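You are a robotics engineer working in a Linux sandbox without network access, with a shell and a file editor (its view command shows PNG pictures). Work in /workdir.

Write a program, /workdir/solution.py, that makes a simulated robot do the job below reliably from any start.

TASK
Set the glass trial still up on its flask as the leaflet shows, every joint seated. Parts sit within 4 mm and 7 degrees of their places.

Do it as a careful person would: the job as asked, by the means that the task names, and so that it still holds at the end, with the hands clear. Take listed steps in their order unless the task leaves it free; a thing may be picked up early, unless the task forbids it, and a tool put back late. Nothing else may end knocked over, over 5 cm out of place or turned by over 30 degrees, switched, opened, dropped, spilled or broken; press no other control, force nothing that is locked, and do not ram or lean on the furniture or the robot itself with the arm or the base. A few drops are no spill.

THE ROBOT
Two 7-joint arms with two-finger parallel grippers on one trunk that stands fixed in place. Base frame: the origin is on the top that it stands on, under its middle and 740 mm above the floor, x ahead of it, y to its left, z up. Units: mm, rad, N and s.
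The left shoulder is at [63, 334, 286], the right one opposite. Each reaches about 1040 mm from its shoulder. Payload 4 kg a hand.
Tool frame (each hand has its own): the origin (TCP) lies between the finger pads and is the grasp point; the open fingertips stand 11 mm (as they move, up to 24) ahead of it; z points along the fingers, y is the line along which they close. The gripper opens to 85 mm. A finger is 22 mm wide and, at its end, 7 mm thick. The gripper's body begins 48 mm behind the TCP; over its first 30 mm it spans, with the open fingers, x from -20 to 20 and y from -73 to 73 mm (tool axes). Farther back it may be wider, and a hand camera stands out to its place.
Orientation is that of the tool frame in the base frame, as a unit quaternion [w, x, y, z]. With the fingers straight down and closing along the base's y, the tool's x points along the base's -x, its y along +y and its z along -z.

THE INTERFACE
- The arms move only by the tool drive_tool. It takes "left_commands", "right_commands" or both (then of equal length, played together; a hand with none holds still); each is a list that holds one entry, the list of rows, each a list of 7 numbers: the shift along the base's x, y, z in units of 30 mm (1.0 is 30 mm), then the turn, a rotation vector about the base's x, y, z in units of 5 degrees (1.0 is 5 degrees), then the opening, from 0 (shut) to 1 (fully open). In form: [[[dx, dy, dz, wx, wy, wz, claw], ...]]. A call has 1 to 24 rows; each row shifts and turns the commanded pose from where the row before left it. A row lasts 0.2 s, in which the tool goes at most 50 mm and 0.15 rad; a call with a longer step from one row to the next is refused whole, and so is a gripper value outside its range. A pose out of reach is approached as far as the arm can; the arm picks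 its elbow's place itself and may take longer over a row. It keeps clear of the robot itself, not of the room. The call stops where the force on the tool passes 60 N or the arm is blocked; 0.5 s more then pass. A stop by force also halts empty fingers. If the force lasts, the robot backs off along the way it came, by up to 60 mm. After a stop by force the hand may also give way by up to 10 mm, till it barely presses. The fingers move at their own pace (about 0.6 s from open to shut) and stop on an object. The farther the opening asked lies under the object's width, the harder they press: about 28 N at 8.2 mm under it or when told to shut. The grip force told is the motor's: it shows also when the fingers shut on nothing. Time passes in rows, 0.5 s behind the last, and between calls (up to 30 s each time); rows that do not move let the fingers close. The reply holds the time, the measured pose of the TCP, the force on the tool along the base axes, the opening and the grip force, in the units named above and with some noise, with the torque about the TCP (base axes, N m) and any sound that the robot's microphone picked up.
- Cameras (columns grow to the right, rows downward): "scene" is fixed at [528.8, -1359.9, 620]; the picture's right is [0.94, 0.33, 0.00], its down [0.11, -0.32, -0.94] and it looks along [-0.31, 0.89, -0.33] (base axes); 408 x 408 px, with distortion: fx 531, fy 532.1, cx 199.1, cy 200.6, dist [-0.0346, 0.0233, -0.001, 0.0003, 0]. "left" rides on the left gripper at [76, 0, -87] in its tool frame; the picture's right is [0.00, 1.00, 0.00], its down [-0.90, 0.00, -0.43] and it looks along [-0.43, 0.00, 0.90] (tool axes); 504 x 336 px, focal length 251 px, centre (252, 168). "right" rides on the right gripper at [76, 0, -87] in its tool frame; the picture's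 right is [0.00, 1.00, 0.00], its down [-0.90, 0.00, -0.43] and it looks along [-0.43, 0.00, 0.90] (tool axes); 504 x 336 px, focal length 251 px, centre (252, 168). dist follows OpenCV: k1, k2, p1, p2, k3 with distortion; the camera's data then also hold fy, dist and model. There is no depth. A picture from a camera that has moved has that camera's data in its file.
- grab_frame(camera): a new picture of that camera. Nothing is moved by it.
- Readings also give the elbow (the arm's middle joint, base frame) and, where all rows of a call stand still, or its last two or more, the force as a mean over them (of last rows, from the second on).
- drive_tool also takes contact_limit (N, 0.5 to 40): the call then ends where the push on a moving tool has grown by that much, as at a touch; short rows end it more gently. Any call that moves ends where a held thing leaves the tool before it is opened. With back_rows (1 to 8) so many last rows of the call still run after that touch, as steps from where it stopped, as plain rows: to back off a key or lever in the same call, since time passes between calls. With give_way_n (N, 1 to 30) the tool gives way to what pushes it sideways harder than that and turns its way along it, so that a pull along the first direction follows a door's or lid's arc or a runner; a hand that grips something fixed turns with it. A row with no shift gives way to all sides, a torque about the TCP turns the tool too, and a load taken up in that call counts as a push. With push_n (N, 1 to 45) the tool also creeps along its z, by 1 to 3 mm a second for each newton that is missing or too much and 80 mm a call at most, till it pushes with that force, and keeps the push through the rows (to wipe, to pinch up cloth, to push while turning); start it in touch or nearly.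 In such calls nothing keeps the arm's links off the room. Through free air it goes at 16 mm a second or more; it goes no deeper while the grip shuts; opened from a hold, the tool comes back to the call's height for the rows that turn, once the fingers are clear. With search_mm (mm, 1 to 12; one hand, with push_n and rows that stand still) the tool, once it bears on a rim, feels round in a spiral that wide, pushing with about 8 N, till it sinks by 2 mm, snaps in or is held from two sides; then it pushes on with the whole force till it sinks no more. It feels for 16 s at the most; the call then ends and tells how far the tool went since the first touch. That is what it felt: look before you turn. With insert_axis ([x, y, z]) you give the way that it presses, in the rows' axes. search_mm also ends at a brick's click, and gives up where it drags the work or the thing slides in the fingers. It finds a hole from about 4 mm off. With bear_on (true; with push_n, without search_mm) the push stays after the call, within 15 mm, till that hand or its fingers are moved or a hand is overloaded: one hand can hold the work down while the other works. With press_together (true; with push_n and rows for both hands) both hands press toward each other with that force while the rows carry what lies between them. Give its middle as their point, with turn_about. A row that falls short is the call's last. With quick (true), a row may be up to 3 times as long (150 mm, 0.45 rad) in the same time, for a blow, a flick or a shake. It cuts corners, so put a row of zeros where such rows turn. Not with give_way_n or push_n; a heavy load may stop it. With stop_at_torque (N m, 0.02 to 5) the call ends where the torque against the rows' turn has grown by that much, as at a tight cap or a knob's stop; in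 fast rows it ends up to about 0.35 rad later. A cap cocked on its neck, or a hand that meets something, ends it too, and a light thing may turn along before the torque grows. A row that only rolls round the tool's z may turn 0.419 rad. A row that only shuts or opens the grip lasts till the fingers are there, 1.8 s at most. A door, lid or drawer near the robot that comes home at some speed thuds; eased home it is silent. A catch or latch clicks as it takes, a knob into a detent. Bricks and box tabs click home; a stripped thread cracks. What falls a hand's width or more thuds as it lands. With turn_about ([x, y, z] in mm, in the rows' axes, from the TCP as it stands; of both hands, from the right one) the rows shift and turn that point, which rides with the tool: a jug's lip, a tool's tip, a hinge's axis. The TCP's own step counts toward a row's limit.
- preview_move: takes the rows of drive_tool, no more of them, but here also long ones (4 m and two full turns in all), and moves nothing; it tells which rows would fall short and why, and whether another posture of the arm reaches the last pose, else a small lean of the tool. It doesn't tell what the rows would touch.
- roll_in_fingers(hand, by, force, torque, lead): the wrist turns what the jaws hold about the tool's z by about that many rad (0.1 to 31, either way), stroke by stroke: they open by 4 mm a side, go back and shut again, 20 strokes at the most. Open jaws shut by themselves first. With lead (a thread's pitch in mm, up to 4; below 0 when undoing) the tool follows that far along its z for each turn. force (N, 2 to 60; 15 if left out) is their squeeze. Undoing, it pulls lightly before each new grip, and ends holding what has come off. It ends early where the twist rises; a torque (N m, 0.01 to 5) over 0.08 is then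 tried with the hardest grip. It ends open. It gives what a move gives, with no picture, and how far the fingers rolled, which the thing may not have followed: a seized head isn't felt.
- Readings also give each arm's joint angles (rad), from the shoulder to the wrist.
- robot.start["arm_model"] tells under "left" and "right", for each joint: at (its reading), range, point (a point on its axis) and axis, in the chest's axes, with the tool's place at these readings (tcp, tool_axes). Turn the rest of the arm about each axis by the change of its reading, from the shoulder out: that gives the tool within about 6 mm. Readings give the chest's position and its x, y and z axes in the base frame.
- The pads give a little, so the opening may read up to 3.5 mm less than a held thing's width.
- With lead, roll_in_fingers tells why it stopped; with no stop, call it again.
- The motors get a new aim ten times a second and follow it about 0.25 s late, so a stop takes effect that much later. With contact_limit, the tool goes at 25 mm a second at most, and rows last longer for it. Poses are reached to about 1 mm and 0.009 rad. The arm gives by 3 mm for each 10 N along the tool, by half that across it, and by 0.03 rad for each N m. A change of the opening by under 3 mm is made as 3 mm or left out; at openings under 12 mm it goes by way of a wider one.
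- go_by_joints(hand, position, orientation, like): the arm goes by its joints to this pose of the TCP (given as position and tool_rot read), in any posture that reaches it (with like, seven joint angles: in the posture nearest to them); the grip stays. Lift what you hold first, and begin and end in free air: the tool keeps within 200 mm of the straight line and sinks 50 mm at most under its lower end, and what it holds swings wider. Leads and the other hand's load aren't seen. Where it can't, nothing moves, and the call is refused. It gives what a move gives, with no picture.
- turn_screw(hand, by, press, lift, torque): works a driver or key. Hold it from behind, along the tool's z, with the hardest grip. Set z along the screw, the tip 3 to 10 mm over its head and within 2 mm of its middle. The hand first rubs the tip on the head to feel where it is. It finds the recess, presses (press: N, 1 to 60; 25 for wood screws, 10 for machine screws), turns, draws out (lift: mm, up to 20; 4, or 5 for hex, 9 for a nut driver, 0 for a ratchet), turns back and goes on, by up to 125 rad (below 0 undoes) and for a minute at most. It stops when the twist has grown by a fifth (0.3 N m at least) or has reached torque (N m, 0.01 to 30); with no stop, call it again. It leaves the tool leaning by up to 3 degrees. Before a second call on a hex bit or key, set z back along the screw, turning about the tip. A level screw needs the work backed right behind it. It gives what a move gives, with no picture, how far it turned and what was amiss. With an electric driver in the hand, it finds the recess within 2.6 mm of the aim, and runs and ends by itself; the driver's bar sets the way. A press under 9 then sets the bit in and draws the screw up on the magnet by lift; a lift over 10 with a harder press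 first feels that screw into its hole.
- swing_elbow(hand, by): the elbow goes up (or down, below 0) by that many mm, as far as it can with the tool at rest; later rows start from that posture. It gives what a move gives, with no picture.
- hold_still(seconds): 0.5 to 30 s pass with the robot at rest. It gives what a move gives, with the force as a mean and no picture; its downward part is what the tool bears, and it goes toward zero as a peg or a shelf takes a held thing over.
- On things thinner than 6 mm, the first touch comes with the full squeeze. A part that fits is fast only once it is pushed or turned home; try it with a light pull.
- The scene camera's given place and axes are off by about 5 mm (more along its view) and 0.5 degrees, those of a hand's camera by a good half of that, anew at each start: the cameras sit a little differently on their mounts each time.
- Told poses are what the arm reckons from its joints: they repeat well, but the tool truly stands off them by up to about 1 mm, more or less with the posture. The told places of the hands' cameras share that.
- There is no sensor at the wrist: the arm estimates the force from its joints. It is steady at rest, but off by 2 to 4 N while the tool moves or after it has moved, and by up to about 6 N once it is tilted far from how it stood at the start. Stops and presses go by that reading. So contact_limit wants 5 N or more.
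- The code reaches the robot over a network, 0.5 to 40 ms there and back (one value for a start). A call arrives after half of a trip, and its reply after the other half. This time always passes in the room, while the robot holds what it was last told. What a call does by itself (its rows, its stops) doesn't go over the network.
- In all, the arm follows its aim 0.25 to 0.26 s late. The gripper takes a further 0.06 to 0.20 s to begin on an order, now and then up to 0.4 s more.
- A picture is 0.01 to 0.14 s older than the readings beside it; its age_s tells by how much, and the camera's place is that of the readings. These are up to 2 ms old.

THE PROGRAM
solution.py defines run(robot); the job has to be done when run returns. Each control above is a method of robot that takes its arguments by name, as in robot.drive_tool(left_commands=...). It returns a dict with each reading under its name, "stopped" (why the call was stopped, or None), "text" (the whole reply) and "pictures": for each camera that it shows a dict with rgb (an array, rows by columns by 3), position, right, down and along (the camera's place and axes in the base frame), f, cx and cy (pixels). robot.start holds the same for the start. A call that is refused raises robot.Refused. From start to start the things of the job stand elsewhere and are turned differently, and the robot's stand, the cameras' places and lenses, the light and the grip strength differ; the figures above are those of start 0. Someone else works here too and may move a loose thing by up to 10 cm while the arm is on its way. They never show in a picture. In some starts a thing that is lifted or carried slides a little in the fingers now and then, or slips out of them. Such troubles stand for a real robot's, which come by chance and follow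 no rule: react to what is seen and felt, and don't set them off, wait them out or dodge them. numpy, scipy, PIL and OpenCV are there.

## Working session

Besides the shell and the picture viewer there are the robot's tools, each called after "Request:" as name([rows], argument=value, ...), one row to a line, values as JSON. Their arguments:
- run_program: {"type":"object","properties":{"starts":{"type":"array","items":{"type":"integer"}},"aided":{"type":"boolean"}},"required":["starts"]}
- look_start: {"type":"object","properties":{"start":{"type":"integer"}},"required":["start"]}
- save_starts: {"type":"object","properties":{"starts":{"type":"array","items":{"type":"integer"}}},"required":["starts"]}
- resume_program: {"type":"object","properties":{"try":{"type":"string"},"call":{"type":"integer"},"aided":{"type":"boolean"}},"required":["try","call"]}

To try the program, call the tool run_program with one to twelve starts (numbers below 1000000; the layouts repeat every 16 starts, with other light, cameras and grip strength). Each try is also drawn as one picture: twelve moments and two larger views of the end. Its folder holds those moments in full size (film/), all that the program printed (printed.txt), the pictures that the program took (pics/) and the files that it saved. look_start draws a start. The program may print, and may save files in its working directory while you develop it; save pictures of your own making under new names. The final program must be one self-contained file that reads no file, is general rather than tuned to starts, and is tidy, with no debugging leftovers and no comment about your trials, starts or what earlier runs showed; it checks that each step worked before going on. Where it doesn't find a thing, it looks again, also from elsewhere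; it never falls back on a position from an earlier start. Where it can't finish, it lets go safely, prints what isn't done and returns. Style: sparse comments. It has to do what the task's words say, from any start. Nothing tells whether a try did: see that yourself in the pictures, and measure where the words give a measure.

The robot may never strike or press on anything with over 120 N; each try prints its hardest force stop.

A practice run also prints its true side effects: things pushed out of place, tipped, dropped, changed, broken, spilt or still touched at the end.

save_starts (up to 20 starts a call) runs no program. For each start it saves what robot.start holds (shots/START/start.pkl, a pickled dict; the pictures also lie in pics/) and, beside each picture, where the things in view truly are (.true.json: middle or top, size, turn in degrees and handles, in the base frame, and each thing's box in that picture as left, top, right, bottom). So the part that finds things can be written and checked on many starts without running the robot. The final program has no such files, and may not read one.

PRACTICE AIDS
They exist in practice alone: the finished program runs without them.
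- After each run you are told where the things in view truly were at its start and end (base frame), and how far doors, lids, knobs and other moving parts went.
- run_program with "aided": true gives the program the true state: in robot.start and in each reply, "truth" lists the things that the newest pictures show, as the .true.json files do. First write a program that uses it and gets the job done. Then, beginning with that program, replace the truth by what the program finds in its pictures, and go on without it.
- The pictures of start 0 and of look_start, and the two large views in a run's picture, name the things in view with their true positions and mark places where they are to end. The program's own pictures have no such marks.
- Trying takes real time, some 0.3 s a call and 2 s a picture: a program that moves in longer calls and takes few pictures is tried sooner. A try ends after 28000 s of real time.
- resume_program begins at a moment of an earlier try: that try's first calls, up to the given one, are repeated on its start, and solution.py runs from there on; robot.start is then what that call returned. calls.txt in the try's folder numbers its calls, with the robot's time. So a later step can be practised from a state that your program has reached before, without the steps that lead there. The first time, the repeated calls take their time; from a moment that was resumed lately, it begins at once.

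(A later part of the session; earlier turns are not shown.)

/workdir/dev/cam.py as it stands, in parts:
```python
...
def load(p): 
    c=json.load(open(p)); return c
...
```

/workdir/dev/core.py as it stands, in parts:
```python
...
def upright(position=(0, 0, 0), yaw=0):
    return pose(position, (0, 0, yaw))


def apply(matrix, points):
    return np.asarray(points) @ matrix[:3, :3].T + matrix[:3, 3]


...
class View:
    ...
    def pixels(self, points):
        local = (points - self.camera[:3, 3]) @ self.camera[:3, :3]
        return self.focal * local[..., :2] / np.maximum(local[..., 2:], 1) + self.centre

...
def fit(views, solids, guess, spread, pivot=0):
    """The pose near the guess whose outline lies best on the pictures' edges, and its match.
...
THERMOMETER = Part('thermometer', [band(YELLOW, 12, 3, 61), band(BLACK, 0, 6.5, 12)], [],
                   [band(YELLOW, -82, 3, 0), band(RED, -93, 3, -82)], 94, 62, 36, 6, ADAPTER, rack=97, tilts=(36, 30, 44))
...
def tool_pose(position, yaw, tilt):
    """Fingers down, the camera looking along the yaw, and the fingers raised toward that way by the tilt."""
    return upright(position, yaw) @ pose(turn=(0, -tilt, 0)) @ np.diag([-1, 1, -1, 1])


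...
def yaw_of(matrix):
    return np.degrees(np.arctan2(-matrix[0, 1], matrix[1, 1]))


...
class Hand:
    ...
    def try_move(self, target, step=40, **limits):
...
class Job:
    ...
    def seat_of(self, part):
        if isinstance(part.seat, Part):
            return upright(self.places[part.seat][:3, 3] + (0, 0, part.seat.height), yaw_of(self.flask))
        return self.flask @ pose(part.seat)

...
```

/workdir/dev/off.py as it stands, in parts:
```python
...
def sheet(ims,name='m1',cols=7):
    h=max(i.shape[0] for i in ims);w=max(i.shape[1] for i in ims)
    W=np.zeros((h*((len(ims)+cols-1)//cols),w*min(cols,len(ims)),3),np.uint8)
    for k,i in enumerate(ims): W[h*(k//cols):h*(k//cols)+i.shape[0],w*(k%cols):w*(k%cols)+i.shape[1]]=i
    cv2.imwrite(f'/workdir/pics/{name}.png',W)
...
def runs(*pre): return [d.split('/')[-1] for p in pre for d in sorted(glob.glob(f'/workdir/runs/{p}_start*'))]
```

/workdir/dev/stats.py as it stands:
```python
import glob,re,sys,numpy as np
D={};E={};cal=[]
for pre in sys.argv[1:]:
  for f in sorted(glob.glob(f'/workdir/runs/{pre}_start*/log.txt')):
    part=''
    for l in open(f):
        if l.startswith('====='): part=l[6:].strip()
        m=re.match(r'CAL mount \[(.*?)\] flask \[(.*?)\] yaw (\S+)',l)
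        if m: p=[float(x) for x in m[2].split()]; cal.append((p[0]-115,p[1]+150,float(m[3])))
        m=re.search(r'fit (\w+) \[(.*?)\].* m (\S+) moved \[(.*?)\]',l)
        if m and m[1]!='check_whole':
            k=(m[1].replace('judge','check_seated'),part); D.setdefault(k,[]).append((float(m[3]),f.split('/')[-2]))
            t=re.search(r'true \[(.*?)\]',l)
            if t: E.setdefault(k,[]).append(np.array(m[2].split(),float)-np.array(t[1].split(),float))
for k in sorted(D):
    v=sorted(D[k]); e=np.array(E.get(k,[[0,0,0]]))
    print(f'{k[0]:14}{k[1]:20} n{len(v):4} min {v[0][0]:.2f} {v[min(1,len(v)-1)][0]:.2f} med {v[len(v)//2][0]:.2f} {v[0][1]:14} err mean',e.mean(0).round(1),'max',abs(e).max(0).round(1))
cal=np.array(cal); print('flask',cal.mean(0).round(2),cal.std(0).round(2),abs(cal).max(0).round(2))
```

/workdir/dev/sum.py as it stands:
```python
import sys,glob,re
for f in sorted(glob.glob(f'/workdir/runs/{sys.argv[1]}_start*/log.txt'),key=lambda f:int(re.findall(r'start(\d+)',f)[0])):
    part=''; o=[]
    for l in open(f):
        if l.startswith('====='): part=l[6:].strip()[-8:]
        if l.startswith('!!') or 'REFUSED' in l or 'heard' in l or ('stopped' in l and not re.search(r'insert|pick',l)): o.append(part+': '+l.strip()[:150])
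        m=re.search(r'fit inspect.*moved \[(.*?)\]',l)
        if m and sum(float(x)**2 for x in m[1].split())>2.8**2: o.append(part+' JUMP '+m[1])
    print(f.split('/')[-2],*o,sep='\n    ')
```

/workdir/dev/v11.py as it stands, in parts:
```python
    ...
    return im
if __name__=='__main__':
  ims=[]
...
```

Request:
run_program(starts=[36,37,38,39,40,41,42,43,44,45,46,47], aided=true)

```text
start 36: the program ran to its end; ended at 250 s after 194 calls; force stops 0; side effects: none; picture: runs/015_start36/film.png
truly, at the start (base frame, mm): packed column middle [165.0, 137.0, 66.0], turned 90.0 degrees; still head middle [171.0, -371.0, 68.0], turned 90.0 degrees; cold finger middle [165.0, 5.0, 51.0], turned 90.0 degrees; thermometer adapter middle [165.0, 71.0, 52.0], turned 90.0 degrees; thermometer middle [165.0, -502.0, 81.0], turned 90.0 degrees; feed funnel middle [166.0, -437.0, 76.0], turned 90.0 degrees; stopper middle [165.0, -305.0, 49.0], turned 90.0 degrees
truly, at the end (base frame, mm): packed column middle [115.0, -150.0, 156.0], turned 90.0 degrees; still head middle [122.0, -150.0, 214.0], turned 90.0 degrees; cold finger middle [116.0, -150.0, 257.0], turned 91.0 degrees; thermometer adapter middle [115.0, -190.0, 138.0], turned 90.0 degrees; thermometer middle [115.0, -190.0, 148.0], turned 90.0 degrees; feed funnel middle [117.0, -110.0, 162.0], turned 90.0 degrees; stopper middle [115.0, -110.0, 211.0], turned 90.0 degrees; trial still leaflet middle [-154.0, -435.0, 133.0], turned 79.0 degrees
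The still is set up.

start 37: the program ran to its end; ended at 243 s after 202 calls; force stops 0; side effects: none; picture: runs/015_start37/film.png
truly, at the start (base frame, mm): packed column middle [165.0, 137.0, 66.0], turned 90.0 degrees; still head middle [171.0, -371.0, 68.0], turned 90.0 degrees; cold finger middle [165.0, 5.0, 51.0], turned 90.0 degrees; thermometer adapter middle [165.0, 71.0, 52.0], turned 90.0 degrees; thermometer middle [165.0, -502.0, 81.0], turned 90.0 degrees; feed funnel middle [166.0, -437.0, 76.0], turned 90.0 degrees; stopper middle [165.0, -305.0, 49.0], turned 90.0 degrees
truly, at the end (base frame, mm): packed column middle [115.0, -150.0, 156.0], turned 90.0 degrees; still head middle [122.0, -150.0, 214.0], turned 90.0 degrees; cold finger middle [116.0, -150.0, 257.0], turned 92.0 degrees; thermometer adapter middle [116.0, -190.0, 138.0], turned 90.0 degrees; thermometer middle [116.0, -190.0, 148.0], turned 90.0 degrees; feed funnel middle [117.0, -110.0, 162.0], turned 90.0 degrees; stopper middle [115.0, -110.0, 211.0], turned 90.0 degrees; trial still leaflet middle [-166.0, -361.0, 133.0], turned 85.0 degrees
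feed funnel: it slid in the fingers
The still is set up.

start 38: the program ran to its end; ended at 237 s after 194 calls; force stops 0; side effects: none; picture: runs/015_start38/film.png
truly, at the start (base frame, mm): packed column middle [165.0, 137.0, 66.0], turned 90.0 degrees; still head middle [171.0, -371.0, 68.0], turned 90.0 degrees; cold finger middle [165.0, 5.0, 51.0], turned 90.0 degrees; thermometer adapter middle [165.0, 71.0, 52.0], turned 90.0 degrees; thermometer middle [165.0, -502.0, 81.0], turned 90.0 degrees; feed funnel middle [166.0, -437.0, 76.0], turned 90.0 degrees; stopper middle [165.0, -305.0, 49.0], turned 90.0 degrees; trial still leaflet middle [-112.0, -494.0, 133.0], turned 86.0 degrees
truly, at the end (base frame, mm): packed column middle [115.0, -150.0, 156.0], turned 90.0 degrees; still head middle [121.0, -150.0, 214.0], turned 90.0 degrees; cold finger middle [116.0, -150.0, 257.0], turned 91.0 degrees; thermometer adapter middle [115.0, -190.0, 138.0], turned 90.0 degrees; thermometer middle [115.0, -190.0, 148.0], turned 90.0 degrees; feed funnel middle [117.0, -110.0, 162.0], turned 90.0 degrees; stopper middle [115.0, -110.0, 211.0], turned 90.0 degrees; trial still leaflet middle [-112.0, -494.0, 133.0], turned 86.0 degrees
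The still is set up.

start 39: the program ran to its end; ended at 237 s after 194 calls; force stops 0; side effects: none; picture: runs/015_start39/film.png
truly, at the start (base frame, mm): packed column middle [165.0, 137.0, 66.0], turned 90.0 degrees; still head middle [171.0, -371.0, 68.0], turned 90.0 degrees; cold finger middle [165.0, 5.0, 51.0], turned 90.0 degrees; thermometer adapter middle [165.0, 71.0, 52.0], turned 90.0 degrees; thermometer middle [165.0, -502.0, 81.0], turned 90.0 degrees; feed funnel middle [166.0, -437.0, 76.0], turned 90.0 degrees; stopper middle [165.0, -305.0, 49.0], turned 90.0 degrees
truly, at the end (base frame, mm): packed column middle [115.0, -150.0, 156.0], turned 90.0 degrees; still head middle [121.0, -151.0, 214.0], turned 90.0 degrees; cold finger middle [115.0, -150.0, 257.0], turned 90.0 degrees; thermometer adapter middle [116.0, -190.0, 138.0], turned 90.0 degrees; thermometer middle [116.0, -190.0, 148.0], turned 90.0 degrees; feed funnel middle [117.0, -110.0, 162.0], turned 91.0 degrees; stopper middle [115.0, -111.0, 211.0], turned 90.0 degrees; trial still leaflet middle [-107.0, -441.0, 133.0], turned 88.0 degrees
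The still is set up.

start 40: the program ran to its end; ended at 246 s after 194 calls; force stops 0; side effects: none; picture: runs/015_start40/film.png
truly, at the start (base frame, mm): packed column middle [165.0, 137.0, 66.0], turned 90.0 degrees; still head middle [171.0, -371.0, 68.0], turned 90.0 degrees; thermometer middle [165.0, -502.0, 81.0], turned 90.0 degrees; feed funnel middle [167.0, -437.0, 76.0], turned 90.0 degrees; stopper middle [165.0, -305.0, 49.0], turned 90.0 degrees
truly, at the end (base frame, mm): packed column middle [115.0, -150.0, 156.0], turned 90.0 degrees; still head middle [121.0, -150.0, 214.0], turned 90.0 degrees; cold finger middle [116.0, -149.0, 257.0], turned 91.0 degrees; thermometer adapter middle [116.0, -190.0, 138.0], turned 90.0 degrees; thermometer middle [116.0, -190.0, 148.0], turned 90.0 degrees; feed funnel middle [117.0, -110.0, 162.0], turned 92.0 degrees; stopper middle [116.0, -110.0, 211.0], turned 90.0 degrees; trial still leaflet middle [-164.0, -445.0, 133.0], turned 98.0 degrees
The still is set up.

start 41: the program ran to its end; ended at 241 s after 194 calls; force stops 0; side effects: none; picture: runs/015_start41/film.png
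truly, at the start (base frame, mm): packed column middle [165.0, 137.0, 66.0], turned 90.0 degrees; still head middle [171.0, -371.0, 68.0], turned 90.0 degrees; cold finger middle [165.0, 5.0, 51.0], turned 90.0 degrees; thermometer adapter middle [165.0, 71.0, 52.0], turned 90.0 degrees; thermometer middle [165.0, -502.0, 81.0], turned 90.0 degrees; feed funnel middle [166.0, -437.0, 76.0], turned 90.0 degrees; stopper middle [165.0, -305.0, 49.0], turned 90.0 degrees
truly, at the end (base frame, mm): packed column middle [115.0, -150.0, 156.0], turned 90.0 degrees; still head middle [122.0, -150.0, 214.0], turned 90.0 degrees; cold finger middle [116.0, -151.0, 257.0], turned 90.0 degrees; thermometer adapter middle [116.0, -191.0, 138.0], turned 90.0 degrees; thermometer middle [116.0, -191.0, 148.0], turned 90.0 degrees; feed funnel middle [116.0, -110.0, 162.0], turned 91.0 degrees; stopper middle [115.0, -111.0, 211.0], turned 90.0 degrees; trial still leaflet middle [-127.0, -409.0, 133.0], turned 89.0 degrees
The still is set up.

start 42: the program ran to its end; ended at 232 s after 194 calls; force stops 0; side effects: none; picture: runs/015_start42/film.png
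truly, at the start (base frame, mm): packed column middle [165.0, 137.0, 66.0], turned 90.0 degrees; still head middle [171.0, -371.0, 68.0], turned 90.0 degrees; cold finger middle [165.0, 5.0, 51.0], turned 90.0 degrees; thermometer adapter middle [165.0, 71.0, 52.0], turned 90.0 degrees; thermometer middle [165.0, -502.0, 81.0], turned 90.0 degrees; feed funnel middle [167.0, -437.0, 76.0], turned 90.0 degrees; stopper middle [165.0, -305.0, 49.0], turned 90.0 degrees
truly, at the end (base frame, mm): packed column middle [115.0, -150.0, 156.0], turned 90.0 degrees; still head middle [122.0, -150.0, 214.0], turned 91.0 degrees; cold finger middle [116.0, -150.0, 257.0], turned 90.0 degrees; thermometer adapter middle [116.0, -191.0, 138.0], turned 90.0 degrees; thermometer middle [116.0, -191.0, 148.0], turned 90.0 degrees; feed funnel middle [117.0, -110.0, 162.0], turned 91.0 degrees; stopper middle [115.0, -110.0, 211.0], turned 90.0 degrees; trial still leaflet middle [-168.0, -361.0, 133.0], turned 92.0 degrees
The still is set up.

start 43: the program ran to its end; ended at 236 s after 194 calls; force stops 0; side effects: none; picture: runs/015_start43/film.png
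truly, at the start (base frame, mm): packed column middle [165.0, 137.0, 66.0], turned 90.0 degrees; still head middle [171.0, -371.0, 68.0], turned 90.0 degrees; cold finger middle [165.0, 5.0, 51.0], turned 90.0 degrees; thermometer adapter middle [165.0, 71.0, 52.0], turned 90.0 degrees; thermometer middle [165.0, -502.0, 81.0], turned 90.0 degrees; feed funnel middle [166.0, -437.0, 76.0], turned 90.0 degrees; stopper middle [165.0, -305.0, 49.0], turned 90.0 degrees
truly, at the end (base frame, mm): packed column middle [115.0, -150.0, 156.0], turned 89.0 degrees; still head middle [122.0, -150.0, 214.0], turned 90.0 degrees; cold finger middle [116.0, -150.0, 257.0], turned 90.0 degrees; thermometer adapter middle [115.0, -191.0, 138.0], turned 90.0 degrees; thermometer middle [115.0, -191.0, 148.0], turned 90.0 degrees; feed funnel middle [117.0, -110.0, 162.0], turned 92.0 degrees; stopper middle [116.0, -110.0, 211.0], turned 90.0 degrees; trial still leaflet middle [-132.0, -433.0, 133.0], turned 91.0 degrees
The still is set up.

start 44: the program ran to its end; ended at 244 s after 194 calls; force stops 0; side effects: none; picture: runs/015_start44/film.png
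truly, at the start (base frame, mm): packed column middle [165.0, 137.0, 66.0], turned 90.0 degrees; still head middle [171.0, -371.0, 68.0], turned 90.0 degrees; cold finger middle [165.0, 5.0, 51.0], turned 90.0 degrees; thermometer middle [165.0, -502.0, 81.0], turned 90.0 degrees; feed funnel middle [167.0, -437.0, 76.0], turned 90.0 degrees
truly, at the end (base frame, mm): packed column middle [115.0, -150.0, 156.0], turned 90.0 degrees; still head middle [122.0, -150.0, 214.0], turned 90.0 degrees; cold finger middle [116.0, -150.0, 257.0], turned 90.0 degrees; thermometer adapter middle [115.0, -190.0, 138.0], turned 90.0 degrees; thermometer middle [115.0, -190.0, 148.0], turned 90.0 degrees; feed funnel middle [117.0, -110.0, 162.0], turned 90.0 degrees; stopper middle [115.0, -111.0, 211.0], turned 101.0 degrees; trial still leaflet middle [-155.0, -345.0, 133.0], turned 78.0 degrees
The still is set up.

start 45: the program ran to its end; ended at 236 s after 194 calls; force stops 0; side effects: none; picture: runs/015_start45/film.png
truly, at the start (base frame, mm): packed column middle [165.0, 137.0, 66.0], turned 90.0 degrees; still head middle [171.0, -371.0, 68.0], turned 90.0 degrees; cold finger middle [165.0, 5.0, 51.0], turned 90.0 degrees; thermometer adapter middle [165.0, 71.0, 52.0], turned 90.0 degrees; thermometer middle [165.0, -502.0, 81.0], turned 90.0 degrees; feed funnel middle [167.0, -437.0, 76.0], turned 90.0 degrees; stopper middle [165.0, -305.0, 49.0], turned 90.0 degrees
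truly, at the end (base frame, mm): packed column middle [115.0, -150.0, 156.0], turned 90.0 degrees; still head middle [121.0, -150.0, 214.0], turned 90.0 degrees; cold finger middle [116.0, -150.0, 257.0], turned 92.0 degrees; thermometer adapter middle [114.0, -191.0, 138.0], turned 89.0 degrees; thermometer middle [114.0, -190.0, 148.0], turned 90.0 degrees; feed funnel middle [116.0, -110.0, 162.0], turned 91.0 degrees; stopper middle [115.0, -110.0, 211.0], turned 90.0 degrees; trial still leaflet middle [-182.0, -410.0, 133.0], turned 87.0 degrees
The still is set up.

start 46: the program ran to its end; ended at 237 s after 194 calls; force stops 0; side effects: none; picture: runs/015_start46/film.png
truly, at the start (base frame, mm): packed column middle [165.0, 137.0, 66.0], turned 90.0 degrees; still head middle [171.0, -371.0, 68.0], turned 90.0 degrees; cold finger middle [165.0, 5.0, 51.0], turned 90.0 degrees; thermometer adapter middle [165.0, 71.0, 52.0], turned 90.0 degrees; thermometer middle [165.0, -502.0, 81.0], turned 90.0 degrees; feed funnel middle [166.0, -437.0, 76.0], turned 90.0 degrees; stopper middle [165.0, -305.0, 49.0], turned 90.0 degrees
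truly, at the end (base frame, mm): packed column middle [115.0, -150.0, 156.0], turned 90.0 degrees; still head middle [122.0, -150.0, 214.0], turned 90.0 degrees; cold finger middle [116.0, -150.0, 257.0], turned 90.0 degrees; thermometer adapter middle [115.0, -191.0, 138.0], turned 90.0 degrees; thermometer middle [115.0, -192.0, 148.0], turned 90.0 degrees; feed funnel middle [117.0, -110.0, 162.0], turned 92.0 degrees; stopper middle [115.0, -111.0, 211.0], turned 90.0 degrees; trial still leaflet middle [-166.0, -432.0, 133.0], turned 85.0 degrees
The still is set up.

start 47: the program ran to its end; ended at 241 s after 194 calls; force stops 0; side effects: none; picture: runs/015_start47/film.png
truly, at the start (base frame, mm): packed column middle [165.0, 137.0, 66.0], turned 90.0 degrees; still head middle [171.0, -371.0, 68.0], turned 90.0 degrees; cold finger middle [165.0, 5.0, 51.0], turned 90.0 degrees; thermometer adapter middle [165.0, 71.0, 52.0], turned 90.0 degrees; thermometer middle [165.0, -502.0, 81.0], turned 90.0 degrees; feed funnel middle [166.0, -437.0, 76.0], turned 90.0 degrees; stopper middle [165.0, -305.0, 49.0], turned 90.0 degrees
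truly, at the end (base frame, mm): packed column middle [115.0, -150.0, 156.0], turned 90.0 degrees; still head middle [121.0, -150.0, 214.0], turned 89.0 degrees; cold finger middle [116.0, -150.0, 257.0], turned 90.0 degrees; thermometer adapter middle [115.0, -191.0, 138.0], turned 90.0 degrees; thermometer middle [115.0, -191.0, 148.0], turned 90.0 degrees; feed funnel middle [116.0, -110.0, 162.0], turned 93.0 degrees; stopper middle [115.0, -110.0, 211.0], turned 90.0 degrees; trial still leaflet middle [-154.0, -407.0, 133.0], turned 90.0 degrees
The still is set up.
```

View /workdir/runs/015_start44/film.png

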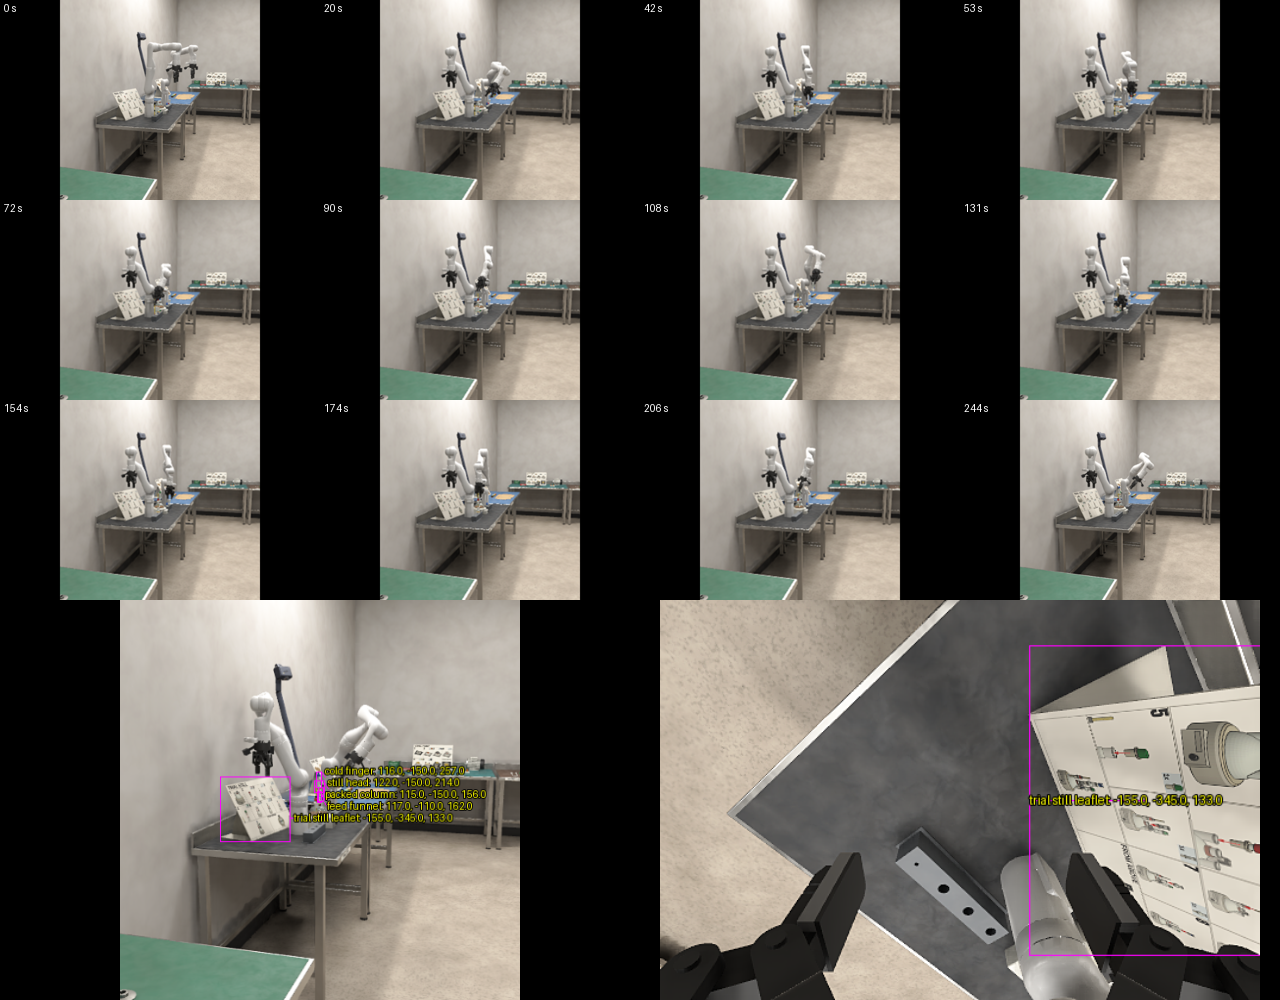

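```bash
cd /workdir; python3 dev/sum.py 015; python3 dev/stats.py 015 | grep -v crown; grep -n "stopper" -A32 runs/015_start44/log.txt | sed -n '/=====/,/=====/p' | grep -E "fit|spin" | cut -c1-170
```

```text
015_start36
015_start37
    d funnel: !! TROUBLE insert it slid in the fingers
    d funnel JUMP  0.4 -0.  -5.2
    d column JUMP -0.6 -3.4 -0.8
015_start38
015_start39
015_start40
    stopper JUMP 0.9 2.8 0.1
015_start41
015_start42
015_start43
015_start44
015_start45
015_start46
015_start47
check_seated  cold finger          n  24 min 0.48 0.50 med 0.56 015_start45    err mean [-0.6 -0.5  0. ] max [1.5 1.2 0. ]
check_seated  feed funnel          n  24 min 0.65 0.66 med 0.72 015_start45    err mean [0.5 0.1 0. ] max [1.8 0.9 0. ]
check_seated  packed column        n  12 min 0.69 0.70 med 0.74 015_start47    err mean [ 0.1 -0.1  0. ] max [1.2 0.8 0. ]
check_seated  still head           n  24 min 0.59 0.63 med 0.70 015_start45    err mean [ 0.3 -0.1  0. ] max [1.1 0.9 0. ]
check_seated  stopper              n  12 min 0.57 0.58 med 0.62 015_start47    err mean [ 0.3  0.2 -0.5] max [1.1 1.3 0.5]
check_seated  thermometer          n  12 min 0.65 0.66 med 0.69 015_start46    err mean [-0.2 -0.5  0. ] max [1.2 1.9 0. ]
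check_seated  thermometer adapter  n  12 min 0.71 0.71 med 0.73 015_start37    err mean [ 0.1 -0.3  0. ] max [1.3 1.1 0. ]
find_flask                         n  48 min 0.13 0.15 med 0.67 015_start37    err mean [0. 0. 0.] max [0 0 0]
inspect       cold finger          n  12 min 0.45 0.48 med 0.51 015_start37    err mean [-0.3 -0.9 -0.9] max [1.  1.6 1.8]
inspect       feed funnel          n  13 min 0.56 0.56 med 0.58 015_start45    err mean [-0.1 -0.8 -1. ] max [1.  4.4 1.9]
inspect       packed column        n  12 min 0.61 0.63 med 0.65 015_start47    err mean [-0.1 -0.7 -0.6] max [1.4 1.5 1.8]
inspect       still head           n  12 min 0.57 0.59 med 0.62 015_start47    err mean [ 1.6 -4.3 -0.3] max [2.9 5.1 1.3]
inspect       stopper              n  12 min 0.42 0.43 med 0.46 015_start37    err mean [0.4 0.4 0.2] max [1.8 1.1 1. ]
inspect       thermometer          n  12 min 0.50 0.51 med 0.54 015_start45    err mean [0.7 0.7 1.1] max [1.7 1.5 1.8]
inspect       thermometer adapter  n  12 min 0.47 0.48 med 0.50 015_start41    err mean [-0.1 -0.6 -1.1] max [0.8 1.3 1.9]
pick          cold finger          n  12 min 0.58 0.59 med 0.62 015_start46    err mean [-0.4 -1.1  0. ] max [1.2 1.9 0. ]
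pick          feed funnel          n  12 min 0.60 0.61 med 0.64 015_start45    err mean [ 0.3 -0.4  0. ] max [2.1 2.6 0. ]
pick          packed column        n  12 min 0.66 0.67 med 0.71 015_start40    err mean [-0.1 -0.3  0. ] max [0.8 0.8 0. ]
pick          still head           n  12 min 0.60 0.61 med 0.64 015_start47    err mean [ 0.2 -0.3  0. ] max [1.7 1.2 0. ]
pick          stopper              n  12 min 0.58 0.59 med 0.61 015_start47    err mean [-0.2 -0.9 -0.5] max [0.9 2.6 0.5]
pick          thermometer          n  12 min 0.62 0.64 med 0.67 015_start47    err mean [ 0.4 -0.2  0. ] max [1.8 1.1 0. ]
pick          thermometer adapter  n  12 min 0.69 0.71 med 0.72 015_start46    err mean [-0.4 -0.9  0. ] max [1.1 1.9 0. ]
flask [ 0.2  -0.03  0.03] [0.39 0.38 0.2 ] [1.1 0.7 0.4]
45-    fit pick [164.5  70.4  50. ] yaw 0.1 lean [0. 0.]  m 0.76 moved [ 1.  -1.7  0. ]  | true [165.  71.  50.] y0 t0
54-    fit inspect [ 268.7 -200.2  136.7] yaw -112.4 lean [-0.2 -1.1]  m 0.54 moved [ 0.3 -0.1 -0.8]  | true [ 269. -200.  138.] y0 t0
55-    fit crown_in_hand [ 268.7 -200.2  136.8] yaw -112.4 lean [-0.2 -1.1]  m 0.62 moved [-0.   0.   0.1]  | true [ 269. -200.  138.] y0 t0
60-    fit crown_in_hand [ 114.6 -189.9  164.9] yaw -112.4 lean [-0.1  0. ]  m 0.61 moved [-0.4  0.2 -0.5]  | true [ 115. -189.  166.] y0 t1
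66-    fit check_seated [ 115.1 -188.9  136. ] yaw 0.1 lean [0. 0.]  m 0.78 moved [0.3 0.8 0. ]  | true [ 115. -189.  136.] y0 t0
139-    fit pick [ 164.8 -304.8   50. ] yaw 0.1 lean [0. 0.]  m 0.65 moved [0.1 0.7 0. ]  | true [ 165.  -305.    50.5] y0 t0
148-    fit inspect [ 270.2 -199.3  139. ] yaw -112.1 lean [0.8 1.3]  m 0.48 moved [0.5 0.5 0.8]  | true [ 270.  -200.   139.5] y1 t0
149-    fit crown_in_hand [ 270.3 -199.4  138.9] yaw -112.1 lean [0.8 1.3]  m 0.44 moved [ 0.1 -0.1 -0.2]  | true [ 270.  -200.   139.5] y1 t0
154-    fit crown_in_hand [ 115.4 -110.4  241.3] yaw -112.6 lean [0.2 0.1]  m 0.45 moved [ 0.  -0.  -0.2]  | true [ 115.  -111.   241.5] y10 t1
160-    fit check_seated [ 115.8 -109.8  212. ] yaw 0.1 lean [0. 0.]  m 0.65 moved [0.6 0.3 0. ]  | true [ 115.  -111.   212.5] y11 t0
```

```bash
cd /workdir; cat > dev/e8.py <<'E'

import pickle as _pk
_ins=Job.insert; _cs=Job.check_seated
def _insert(s,socket):
    if s.holding is THERMOMETER:
        socket=socket@upright(yaw=np.random.default_rng(int(s.hand.robot.start['left_position'][0]*10)).uniform(-14,14))
    _ins(s,socket)
def _check(s,part):
    _cs(s,part)
    if part is THERMOMETER:
        h=s.hand; seat=s.seat_of(part); o=[]
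        for d,yaw,tilt in (((0,0,80),-180,40),((-20,0,80),-180,40),((-20,-8,80),-160,40),((-20,8,80),-200,40)):
            h.try_move(tool_pose(apply(seat,d),yaw_of(seat)+yaw,tilt))
            r=h.robot.grab_frame(camera='left'); o.append((r['pictures']['left'],h.mount,seat,[t for t in r['truth'] if t['name']=='thermometer']))
        _pk.dump(o,open('th.pkl','wb'))
Job.insert=_insert; Job.check_seated=_check
E
cat dev/core.py dev/hook.py dev/e8.py > solution.py; python3 -m py_compile solution.py
```

```text
(no output)
```

Request:
run_program(starts=[48,49,50,51,52,53,54,55,56,57,58,59], aided=true)

```text
start 48: the program ran to its end; ended at 239 s after 203 calls; force stops 0; side effects: none; picture: runs/016_start48/film.png
truly, at the start (base frame, mm): packed column middle [165.0, 137.0, 66.0], turned 90.0 degrees; still head middle [171.0, -371.0, 68.0], turned 90.0 degrees; cold finger middle [165.0, 5.0, 51.0], turned 90.0 degrees; thermometer adapter middle [165.0, 71.0, 52.0], turned 90.0 degrees; thermometer middle [165.0, -502.0, 81.0], turned 90.0 degrees; feed funnel middle [166.0, -437.0, 76.0], turned 90.0 degrees; stopper middle [165.0, -305.0, 49.0], turned 90.0 degrees
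truly, at the end (base frame, mm): packed column middle [115.0, -150.0, 156.0], turned 90.0 degrees; still head middle [121.0, -150.0, 214.0], turned 90.0 degrees; cold finger middle [115.0, -150.0, 257.0], turned 91.0 degrees; thermometer adapter middle [115.0, -190.0, 138.0], turned 90.0 degrees; thermometer middle [116.0, -191.0, 148.0], turned 87.0 degrees; feed funnel middle [117.0, -110.0, 162.0], turned 90.0 degrees; stopper middle [116.0, -110.0, 211.0], turned 90.0 degrees; trial still leaflet middle [-173.0, -340.0, 133.0], turned 87.0 degrees
The still is set up.

start 49: the program ran to its end; ended at 247 s after 202 calls; force stops 0; side effects: none; picture: runs/016_start49/film.png
truly, at the start (base frame, mm): packed column middle [165.0, 137.0, 66.0], turned 90.0 degrees; still head middle [171.0, -371.0, 68.0], turned 90.0 degrees; cold finger middle [165.0, 5.0, 51.0], turned 90.0 degrees; thermometer adapter middle [165.0, 71.0, 52.0], turned 90.0 degrees; thermometer middle [165.0, -502.0, 81.0], turned 90.0 degrees; feed funnel middle [167.0, -437.0, 76.0], turned 90.0 degrees; stopper middle [165.0, -305.0, 49.0], turned 90.0 degrees
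truly, at the end (base frame, mm): packed column middle [115.0, -150.0, 156.0], turned 90.0 degrees; still head middle [122.0, -150.0, 214.0], turned 90.0 degrees; cold finger middle [116.0, -150.0, 257.0], turned 91.0 degrees; thermometer adapter middle [116.0, -191.0, 138.0], turned 90.0 degrees; thermometer middle [116.0, -191.0, 148.0], turned 91.0 degrees; feed funnel middle [117.0, -110.0, 162.0], turned 91.0 degrees; stopper middle [115.0, -110.0, 211.0], turned 90.0 degrees; trial still leaflet middle [-160.0, -483.0, 133.0], turned 97.0 degrees
The still is set up.

start 50: the program ran to its end; ended at 246 s after 202 calls; force stops 0; side effects: none; picture: runs/016_start50/film.png
truly, at the start (base frame, mm): packed column middle [165.0, 137.0, 66.0], turned 90.0 degrees; still head middle [171.0, -371.0, 68.0], turned 90.0 degrees; cold finger middle [165.0, 5.0, 51.0], turned 90.0 degrees; thermometer adapter middle [165.0, 71.0, 52.0], turned 90.0 degrees; thermometer middle [165.0, -502.0, 81.0], turned 90.0 degrees; feed funnel middle [166.0, -437.0, 76.0], turned 90.0 degrees; stopper middle [165.0, -305.0, 49.0], turned 90.0 degrees
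truly, at the end (base frame, mm): packed column middle [115.0, -150.0, 156.0], turned 90.0 degrees; still head middle [122.0, -150.0, 214.0], turned 90.0 degrees; cold finger middle [116.0, -150.0, 257.0], turned 90.0 degrees; thermometer adapter middle [115.0, -191.0, 138.0], turned 90.0 degrees; thermometer middle [115.0, -191.0, 148.0], turned 78.0 degrees; feed funnel middle [117.0, -110.0, 162.0], turned 91.0 degrees; stopper middle [115.0, -110.0, 211.0], turned 90.0 degrees; trial still leaflet middle [-162.0, -324.0, 133.0], turned 86.0 degrees
The still is set up.

start 51: the program ran to its end; ended at 255 s after 210 calls; force stops 0; side effects: none; picture: runs/016_start51/film.png
truly, at the start (base frame, mm): packed column middle [165.0, 137.0, 66.0], turned 90.0 degrees; still head middle [171.0, -371.0, 68.0], turned 90.0 degrees; cold finger middle [165.0, 5.0, 51.0], turned 90.0 degrees; thermometer adapter middle [165.0, 71.0, 52.0], turned 90.0 degrees; thermometer middle [165.0, -502.0, 81.0], turned 90.0 degrees; feed funnel middle [166.0, -437.0, 76.0], turned 90.0 degrees; stopper middle [165.0, -305.0, 49.0], turned 90.0 degrees
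truly, at the end (base frame, mm): packed column middle [115.0, -150.0, 156.0], turned 90.0 degrees; still head middle [121.0, -150.0, 214.0], turned 90.0 degrees; cold finger middle [116.0, -150.0, 257.0], turned 90.0 degrees; thermometer adapter middle [115.0, -190.0, 138.0], turned 90.0 degrees; thermometer middle [116.0, -190.0, 148.0], turned 83.0 degrees; feed funnel middle [117.0, -110.0, 162.0], turned 91.0 degrees; stopper middle [115.0, -111.0, 211.0], turned 97.0 degrees; trial still leaflet middle [-149.0, -338.0, 133.0], turned 102.0 degrees
packed column: it slid in the fingers
The still is set up.

start 52: the program ran to its end; ended at 252 s after 202 calls; force stops 0; side effects: none; picture: runs/016_start52/film.png
truly, at the start (base frame, mm): packed column middle [165.0, 137.0, 66.0], turned 90.0 degrees; still head middle [171.0, -371.0, 68.0], turned 90.0 degrees; cold finger middle [165.0, 5.0, 51.0], turned 90.0 degrees; thermometer adapter middle [165.0, 71.0, 52.0], turned 90.0 degrees; thermometer middle [165.0, -502.0, 81.0], turned 90.0 degrees; feed funnel middle [166.0, -437.0, 76.0], turned 90.0 degrees; stopper middle [165.0, -305.0, 49.0], turned 90.0 degrees
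truly, at the end (base frame, mm): packed column middle [115.0, -150.0, 156.0], turned 90.0 degrees; still head middle [121.0, -150.0, 214.0], turned 90.0 degrees; cold finger middle [116.0, -150.0, 257.0], turned 90.0 degrees; thermometer adapter middle [116.0, -190.0, 138.0], turned 90.0 degrees; thermometer middle [116.0, -190.0, 148.0], turned 77.0 degrees; feed funnel middle [116.0, -110.0, 162.0], turned 91.0 degrees; stopper middle [115.0, -110.0, 211.0], turned 90.0 degrees; trial still leaflet middle [-154.0, -435.0, 133.0], turned 79.0 degrees
The still is set up.

start 53: the program ran to its end; ended at 273 s after 212 calls; force stops 0; side effects: none; picture: runs/016_start53/film.png
truly, at the start (base frame, mm): still head middle [171.0, -371.0, 68.0], turned 90.0 degrees; cold finger middle [165.0, 5.0, 51.0], turned 90.0 degrees; thermometer adapter middle [165.0, 71.0, 52.0], turned 90.0 degrees; thermometer middle [165.0, -502.0, 81.0], turned 90.0 degrees; feed funnel middle [167.0, -437.0, 76.0], turned 90.0 degrees; stopper middle [165.0, -305.0, 49.0], turned 90.0 degrees
truly, at the end (base frame, mm): packed column middle [115.0, -150.0, 156.0], turned 90.0 degrees; still head middle [122.0, -150.0, 214.0], turned 90.0 degrees; cold finger middle [116.0, -149.0, 257.0], turned 90.0 degrees; thermometer adapter middle [115.0, -191.0, 138.0], turned 90.0 degrees; thermometer middle [116.0, -191.0, 148.0], turned 89.0 degrees; feed funnel middle [116.0, -110.0, 162.0], turned 90.0 degrees; stopper middle [115.0, -110.0, 211.0], turned 90.0 degrees; trial still leaflet middle [-166.0, -361.0, 133.0], turned 85.0 degrees
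feed funnel: it did not go home
The still is set up.

start 54: the program ran to its end; ended at 249 s after 202 calls; force stops 0; side effects: none; picture: runs/016_start54/film.png
truly, at the start (base frame, mm): packed column middle [165.0, 137.0, 66.0], turned 90.0 degrees; still head middle [171.0, -371.0, 68.0], turned 90.0 degrees; cold finger middle [165.0, 5.0, 51.0], turned 90.0 degrees; thermometer adapter middle [165.0, 71.0, 52.0], turned 90.0 degrees; thermometer middle [165.0, -502.0, 81.0], turned 90.0 degrees; feed funnel middle [166.0, -437.0, 76.0], turned 90.0 degrees; stopper middle [165.0, -305.0, 49.0], turned 90.0 degrees; trial still leaflet middle [-112.0, -494.0, 133.0], turned 86.0 degrees
truly, at the end (base frame, mm): packed column middle [115.0, -150.0, 156.0], turned 90.0 degrees; still head middle [122.0, -150.0, 214.0], turned 90.0 degrees; cold finger middle [116.0, -150.0, 257.0], turned 90.0 degrees; thermometer adapter middle [116.0, -190.0, 138.0], turned 90.0 degrees; thermometer middle [116.0, -191.0, 148.0], turned 91.0 degrees; feed funnel middle [116.0, -110.0, 162.0], turned 91.0 degrees; stopper middle [115.0, -111.0, 211.0], turned 90.0 degrees; trial still leaflet middle [-112.0, -494.0, 133.0], turned 86.0 degrees
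The still is set up.

start 55: the program ran to its end; ended at 264 s after 226 calls; force stops 0; side effects: none; picture: runs/016_start55/film.png
truly, at the start (base frame, mm): packed column middle [165.0, 137.0, 66.0], turned 90.0 degrees; still head middle [171.0, -371.0, 68.0], turned 90.0 degrees; cold finger middle [165.0, 5.0, 51.0], turned 90.0 degrees; thermometer adapter middle [165.0, 71.0, 52.0], turned 90.0 degrees; thermometer middle [165.0, -502.0, 81.0], turned 90.0 degrees; feed funnel middle [166.0, -437.0, 76.0], turned 90.0 degrees; stopper middle [165.0, -305.0, 49.0], turned 90.0 degrees; trial still leaflet middle [-107.0, -441.0, 133.0], turned 88.0 degrees
truly, at the end (base frame, mm): packed column middle [115.0, -150.0, 156.0], turned 91.0 degrees; still head middle [121.0, -150.0, 214.0], turned 90.0 degrees; cold finger middle [116.0, -150.0, 257.0], turned 90.0 degrees; thermometer adapter middle [115.0, -190.0, 138.0], turned 91.0 degrees; thermometer middle [115.0, -190.0, 148.0], turned 81.0 degrees; feed funnel middle [117.0, -110.0, 162.0], turned 91.0 degrees; stopper middle [116.0, -110.0, 211.0], turned 74.0 degrees; trial still leaflet middle [-107.0, -441.0, 133.0], turned 88.0 degrees
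cold finger: it sits askew
The still is set up.

start 56: the program ran to its end; ended at 255 s after 210 calls; force stops 0; side effects: none; picture: runs/016_start56/film.png
truly, at the start (base frame, mm): packed column middle [165.0, 137.0, 66.0], turned 90.0 degrees; still head middle [171.0, -371.0, 68.0], turned 90.0 degrees; cold finger middle [165.0, 5.0, 51.0], turned 90.0 degrees; thermometer adapter middle [165.0, 71.0, 52.0], turned 90.0 degrees; thermometer middle [165.0, -502.0, 81.0], turned 90.0 degrees; feed funnel middle [166.0, -437.0, 76.0], turned 90.0 degrees; stopper middle [165.0, -305.0, 49.0], turned 90.0 degrees
truly, at the end (base frame, mm): packed column middle [115.0, -150.0, 156.0], turned 89.0 degrees; still head middle [121.0, -150.0, 214.0], turned 89.0 degrees; cold finger middle [115.0, -149.0, 257.0], turned 90.0 degrees; thermometer adapter middle [114.0, -190.0, 138.0], turned 90.0 degrees; thermometer middle [114.0, -191.0, 148.0], turned 88.0 degrees; feed funnel middle [116.0, -110.0, 162.0], turned 90.0 degrees; stopper middle [114.0, -110.0, 211.0], turned 89.0 degrees; trial still leaflet middle [-164.0, -445.0, 133.0], turned 98.0 degrees
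packed column: it slid in the fingers
The still is set up.

start 57: the program ran to its end; ended at 259 s after 210 calls; force stops 0; side effects: none; picture: runs/016_start57/film.png
truly, at the start (base frame, mm): packed column middle [165.0, 137.0, 66.0], turned 90.0 degrees; still head middle [171.0, -371.0, 68.0], turned 90.0 degrees; cold finger middle [165.0, 5.0, 51.0], turned 90.0 degrees; thermometer adapter middle [165.0, 71.0, 52.0], turned 90.0 degrees; stopper middle [165.0, -305.0, 49.0], turned 90.0 degrees
truly, at the end (base frame, mm): packed column middle [115.0, -150.0, 156.0], turned 90.0 degrees; still head middle [121.0, -151.0, 214.0], turned 89.0 degrees; cold finger middle [115.0, -150.0, 257.0], turned 93.0 degrees; thermometer adapter middle [114.0, -190.0, 138.0], turned 90.0 degrees; thermometer middle [115.0, -190.0, 148.0], turned 86.0 degrees; feed funnel middle [116.0, -110.0, 162.0], turned 91.0 degrees; stopper middle [115.0, -110.0, 211.0], turned 102.0 degrees; trial still leaflet middle [-127.0, -409.0, 133.0], turned 89.0 degrees
thermometer: it slid in the fingers
The still is set up.

start 58: the program ran to its end; ended at 252 s after 202 calls; force stops 0; side effects: none; picture: runs/016_start58/film.png
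truly, at the start (base frame, mm): packed column middle [165.0, 137.0, 66.0], turned 90.0 degrees; still head middle [171.0, -371.0, 68.0], turned 90.0 degrees; cold finger middle [165.0, 5.0, 51.0], turned 90.0 degrees; thermometer adapter middle [165.0, 71.0, 52.0], turned 90.0 degrees; thermometer middle [165.0, -502.0, 81.0], turned 90.0 degrees; feed funnel middle [167.0, -437.0, 76.0], turned 90.0 degrees; stopper middle [165.0, -305.0, 49.0], turned 90.0 degrees
truly, at the end (base frame, mm): packed column middle [115.0, -150.0, 156.0], turned 90.0 degrees; still head middle [122.0, -150.0, 214.0], turned 90.0 degrees; cold finger middle [116.0, -150.0, 257.0], turned 91.0 degrees; thermometer adapter middle [116.0, -190.0, 138.0], turned 90.0 degrees; thermometer middle [116.0, -190.0, 148.0], turned 98.0 degrees; feed funnel middle [117.0, -110.0, 162.0], turned 91.0 degrees; stopper middle [116.0, -110.0, 211.0], turned 79.0 degrees; trial still leaflet middle [-168.0, -361.0, 133.0], turned 92.0 degrees
The still is set up.

start 59: the program ran to its end; ended at 260 s after 219 calls; force stops 0; side effects: none; picture: runs/016_start59/film.png
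truly, at the start (base frame, mm): still head middle [171.0, -371.0, 68.0], turned 90.0 degrees; cold finger middle [165.0, 5.0, 51.0], turned 90.0 degrees; thermometer middle [165.0, -502.0, 81.0], turned 90.0 degrees; feed funnel middle [167.0, -437.0, 76.0], turned 90.0 degrees; stopper middle [165.0, -305.0, 49.0], turned 90.0 degrees
truly, at the end (base frame, mm): packed column middle [115.0, -150.0, 156.0], turned 90.0 degrees; still head middle [122.0, -150.0, 214.0], turned 90.0 degrees; cold finger middle [116.0, -150.0, 257.0], turned 89.0 degrees; thermometer adapter middle [116.0, -189.0, 138.0], turned 90.0 degrees; thermometer middle [116.0, -189.0, 148.0], turned 103.0 degrees; feed funnel middle [117.0, -110.0, 162.0], turned 90.0 degrees; stopper middle [115.0, -111.0, 211.0], turned 90.0 degrees; trial still leaflet middle [-132.0, -433.0, 133.0], turned 91.0 degrees
thermometer adapter: it slid in the fingers
cold finger: it slid in the fingers
The still is set up.
```

```bash
cd /workdir/dev; cat > v15.py <<'E'
from off import *
import pickle
def data(pre='016'):
    for r in runs(pre):
        for k,(p,m,seat,t) in enumerate(pickle.load(open(f'/workdir/runs/{r}/th.pkl','rb'))):
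            yield r,k,p,View(p,m),seat,t[0]['yaw']-90
if __name__=='__main__':
  ims=[]
  for r,k,p,v,seat,y in data():
    if k==1 or r.endswith('48'):
        w,m=fit([v],THERMOMETER.crown,seat,(0,2,2,1,0,0),36)
        uv=v.pixels(apply(w,[(0,0,64),(0,0,8)])); c=int(uv[:,0].mean())
        im=cv2.resize(np.ascontiguousarray(p['rgb'][int(uv[:,1].min()):int(uv[:,1].max()),c-12:c+12,::-1][::-1,::-1]),None,fx=5,fy=5,interpolation=cv2.INTER_CUBIC)
        cv2.putText(im,f'{y:.0f}',(2,20),0,.7,(0,0,255),2); ims.append(im)
  sheet(ims,cols=15)
E
python3 v15.py; python3 sum.py 016 | grep -v "^016.*$" | head -30; grep -B12 -A14 "did not go home" ../runs/016_start53/log.txt | cut -c1-200
```

```text
    d column: !! TROUBLE insert it slid in the fingers
    d column JUMP -0.2 -0.1 -3.1
    rmometer JUMP  0.9  1.6 -4. 
    d funnel: !! TROUBLE insert it did not go home
    d funnel JUMP -1.4 -4.   0. 
    d finger: !! TROUBLE check_seated it sits askew
    d column: !! TROUBLE insert it slid in the fingers
    rmometer: !! TROUBLE insert it slid in the fingers
     adapter: !! TROUBLE insert it slid in the fingers
    d funnel JUMP -1.3 -2.5 -1. 
    d finger: !! TROUBLE insert it slid in the fingers
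  #85 118s inspect [272.7, -195.4, 212.3] F[1.3, 1.4, -1.4] w24.8
  #86 PIC inspect
    fit inspect [ 271.2 -200.2  138.1] yaw -112.6 lean [-0.4 -1.2]  m 0.55 moved [-0.  -1.6 -1.5]  | true [ 270.5 -200.   140. ] y2 t0
    spin inspect 0.4 from -0.0  | true [ 270.5 -200.   140. ] y2 t0
    fit crown_in_hand [ 271.2 -200.2  138.1] yaw -112.6 lean [-0.4 -1.2]  m 0.61 moved [ 0. -0.  0.]  | true [ 270.5 -200.   140. ] y2 t0
  #87 120s insert [262.3, -103.5, 337.4] F[0.5, 1.3, -1.5] w24.8
  #88 121s insert [118.1, -103.4, 337.8] F[0.8, 1.2, -0.7] w24.8
  #89 123s insert [117.7, -104.1, 240.1] F[0.9, 0.5, -0.9] w24.4
  #90 PIC insert
    fit crown_in_hand [ 115.8 -110.6  165.2] yaw -112.8 lean [-0.2  0.2]  m 0.57 moved [-0.   0.  -0.8]  | true [ 115.5 -111.   167. ] y0 t4
  #91 124s insert [117.3, -103.5, 232.3] F[1.2, 1.2, 1.0] w24.4 stopped in row 4 (left hand): the force on the tool changed by as much as was asked; the commanded pose now li
  #92 127s insert [118.4, -103.4, 338.1] F[2.0, 0.9, -0.7] w24.4
!! TROUBLE insert it did not go home
  #93 129s clear_out [240.1, -103.8, 338.6] F[1.4, 2.3, -0.6] w24.4
  #94 131s inspect [292.7, -193.3, 213.1] F[0.5, 1.6, 0.4] w24.4
  #95 PIC inspect
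    fit inspect [ 289.2 -203.5  139. ] yaw -112.5 lean [1.5 3.3]  m 0.60 moved [-1.4 -4.   0. ]  | true [ 290.5 -200.   140. ] y1 t4
    spin inspect 0.8 from 0.1  | true [ 290.5 -200.   140. ] y1 t4
    fit crown_in_hand [ 289.2 -203.5  139. ] yaw -112.5 lean [1.5 3.3]  m 0.66 moved [-0.  0. -0.]  | true [ 290.5 -200.   140. ] y1 t4
  #96 133s insert [262.8, -103.2, 338.5] F[-0.2, 0.9, -0.6] w24.4
  #97 135s insert [117.9, -104.2, 337.6] F[0.2, 0.9, 0.0] w24.4
  #98 136s insert [117.4, -103.7, 240.5] F[0.6, 2.1, -0.4] w24.4
  #99 PIC insert
    fit crown_in_hand [ 115.7 -109.5  165.8] yaw -112.4 lean [ 0.2 -0.1]  m 0.59 moved [ 0.1 -0.1 -0.1]  | true [ 115.5 -108.   167. ] y1 t1
  #100 139s insert [117.2, -105.1, 209.5] F[-0.6, -0.3, 1.1] w24.4 stopped in row 8 (left hand): the force on the tool changed by as much as was asked; the commanded pose now li
  #101 140s press [117.3, -104.7, 209.5] F[-0.7, -2.2, 0.3] w24.4
  #102 141s insert [118.1, -104.2, 209.5] F[1.0, 0.5, 0.0] w34.0
```

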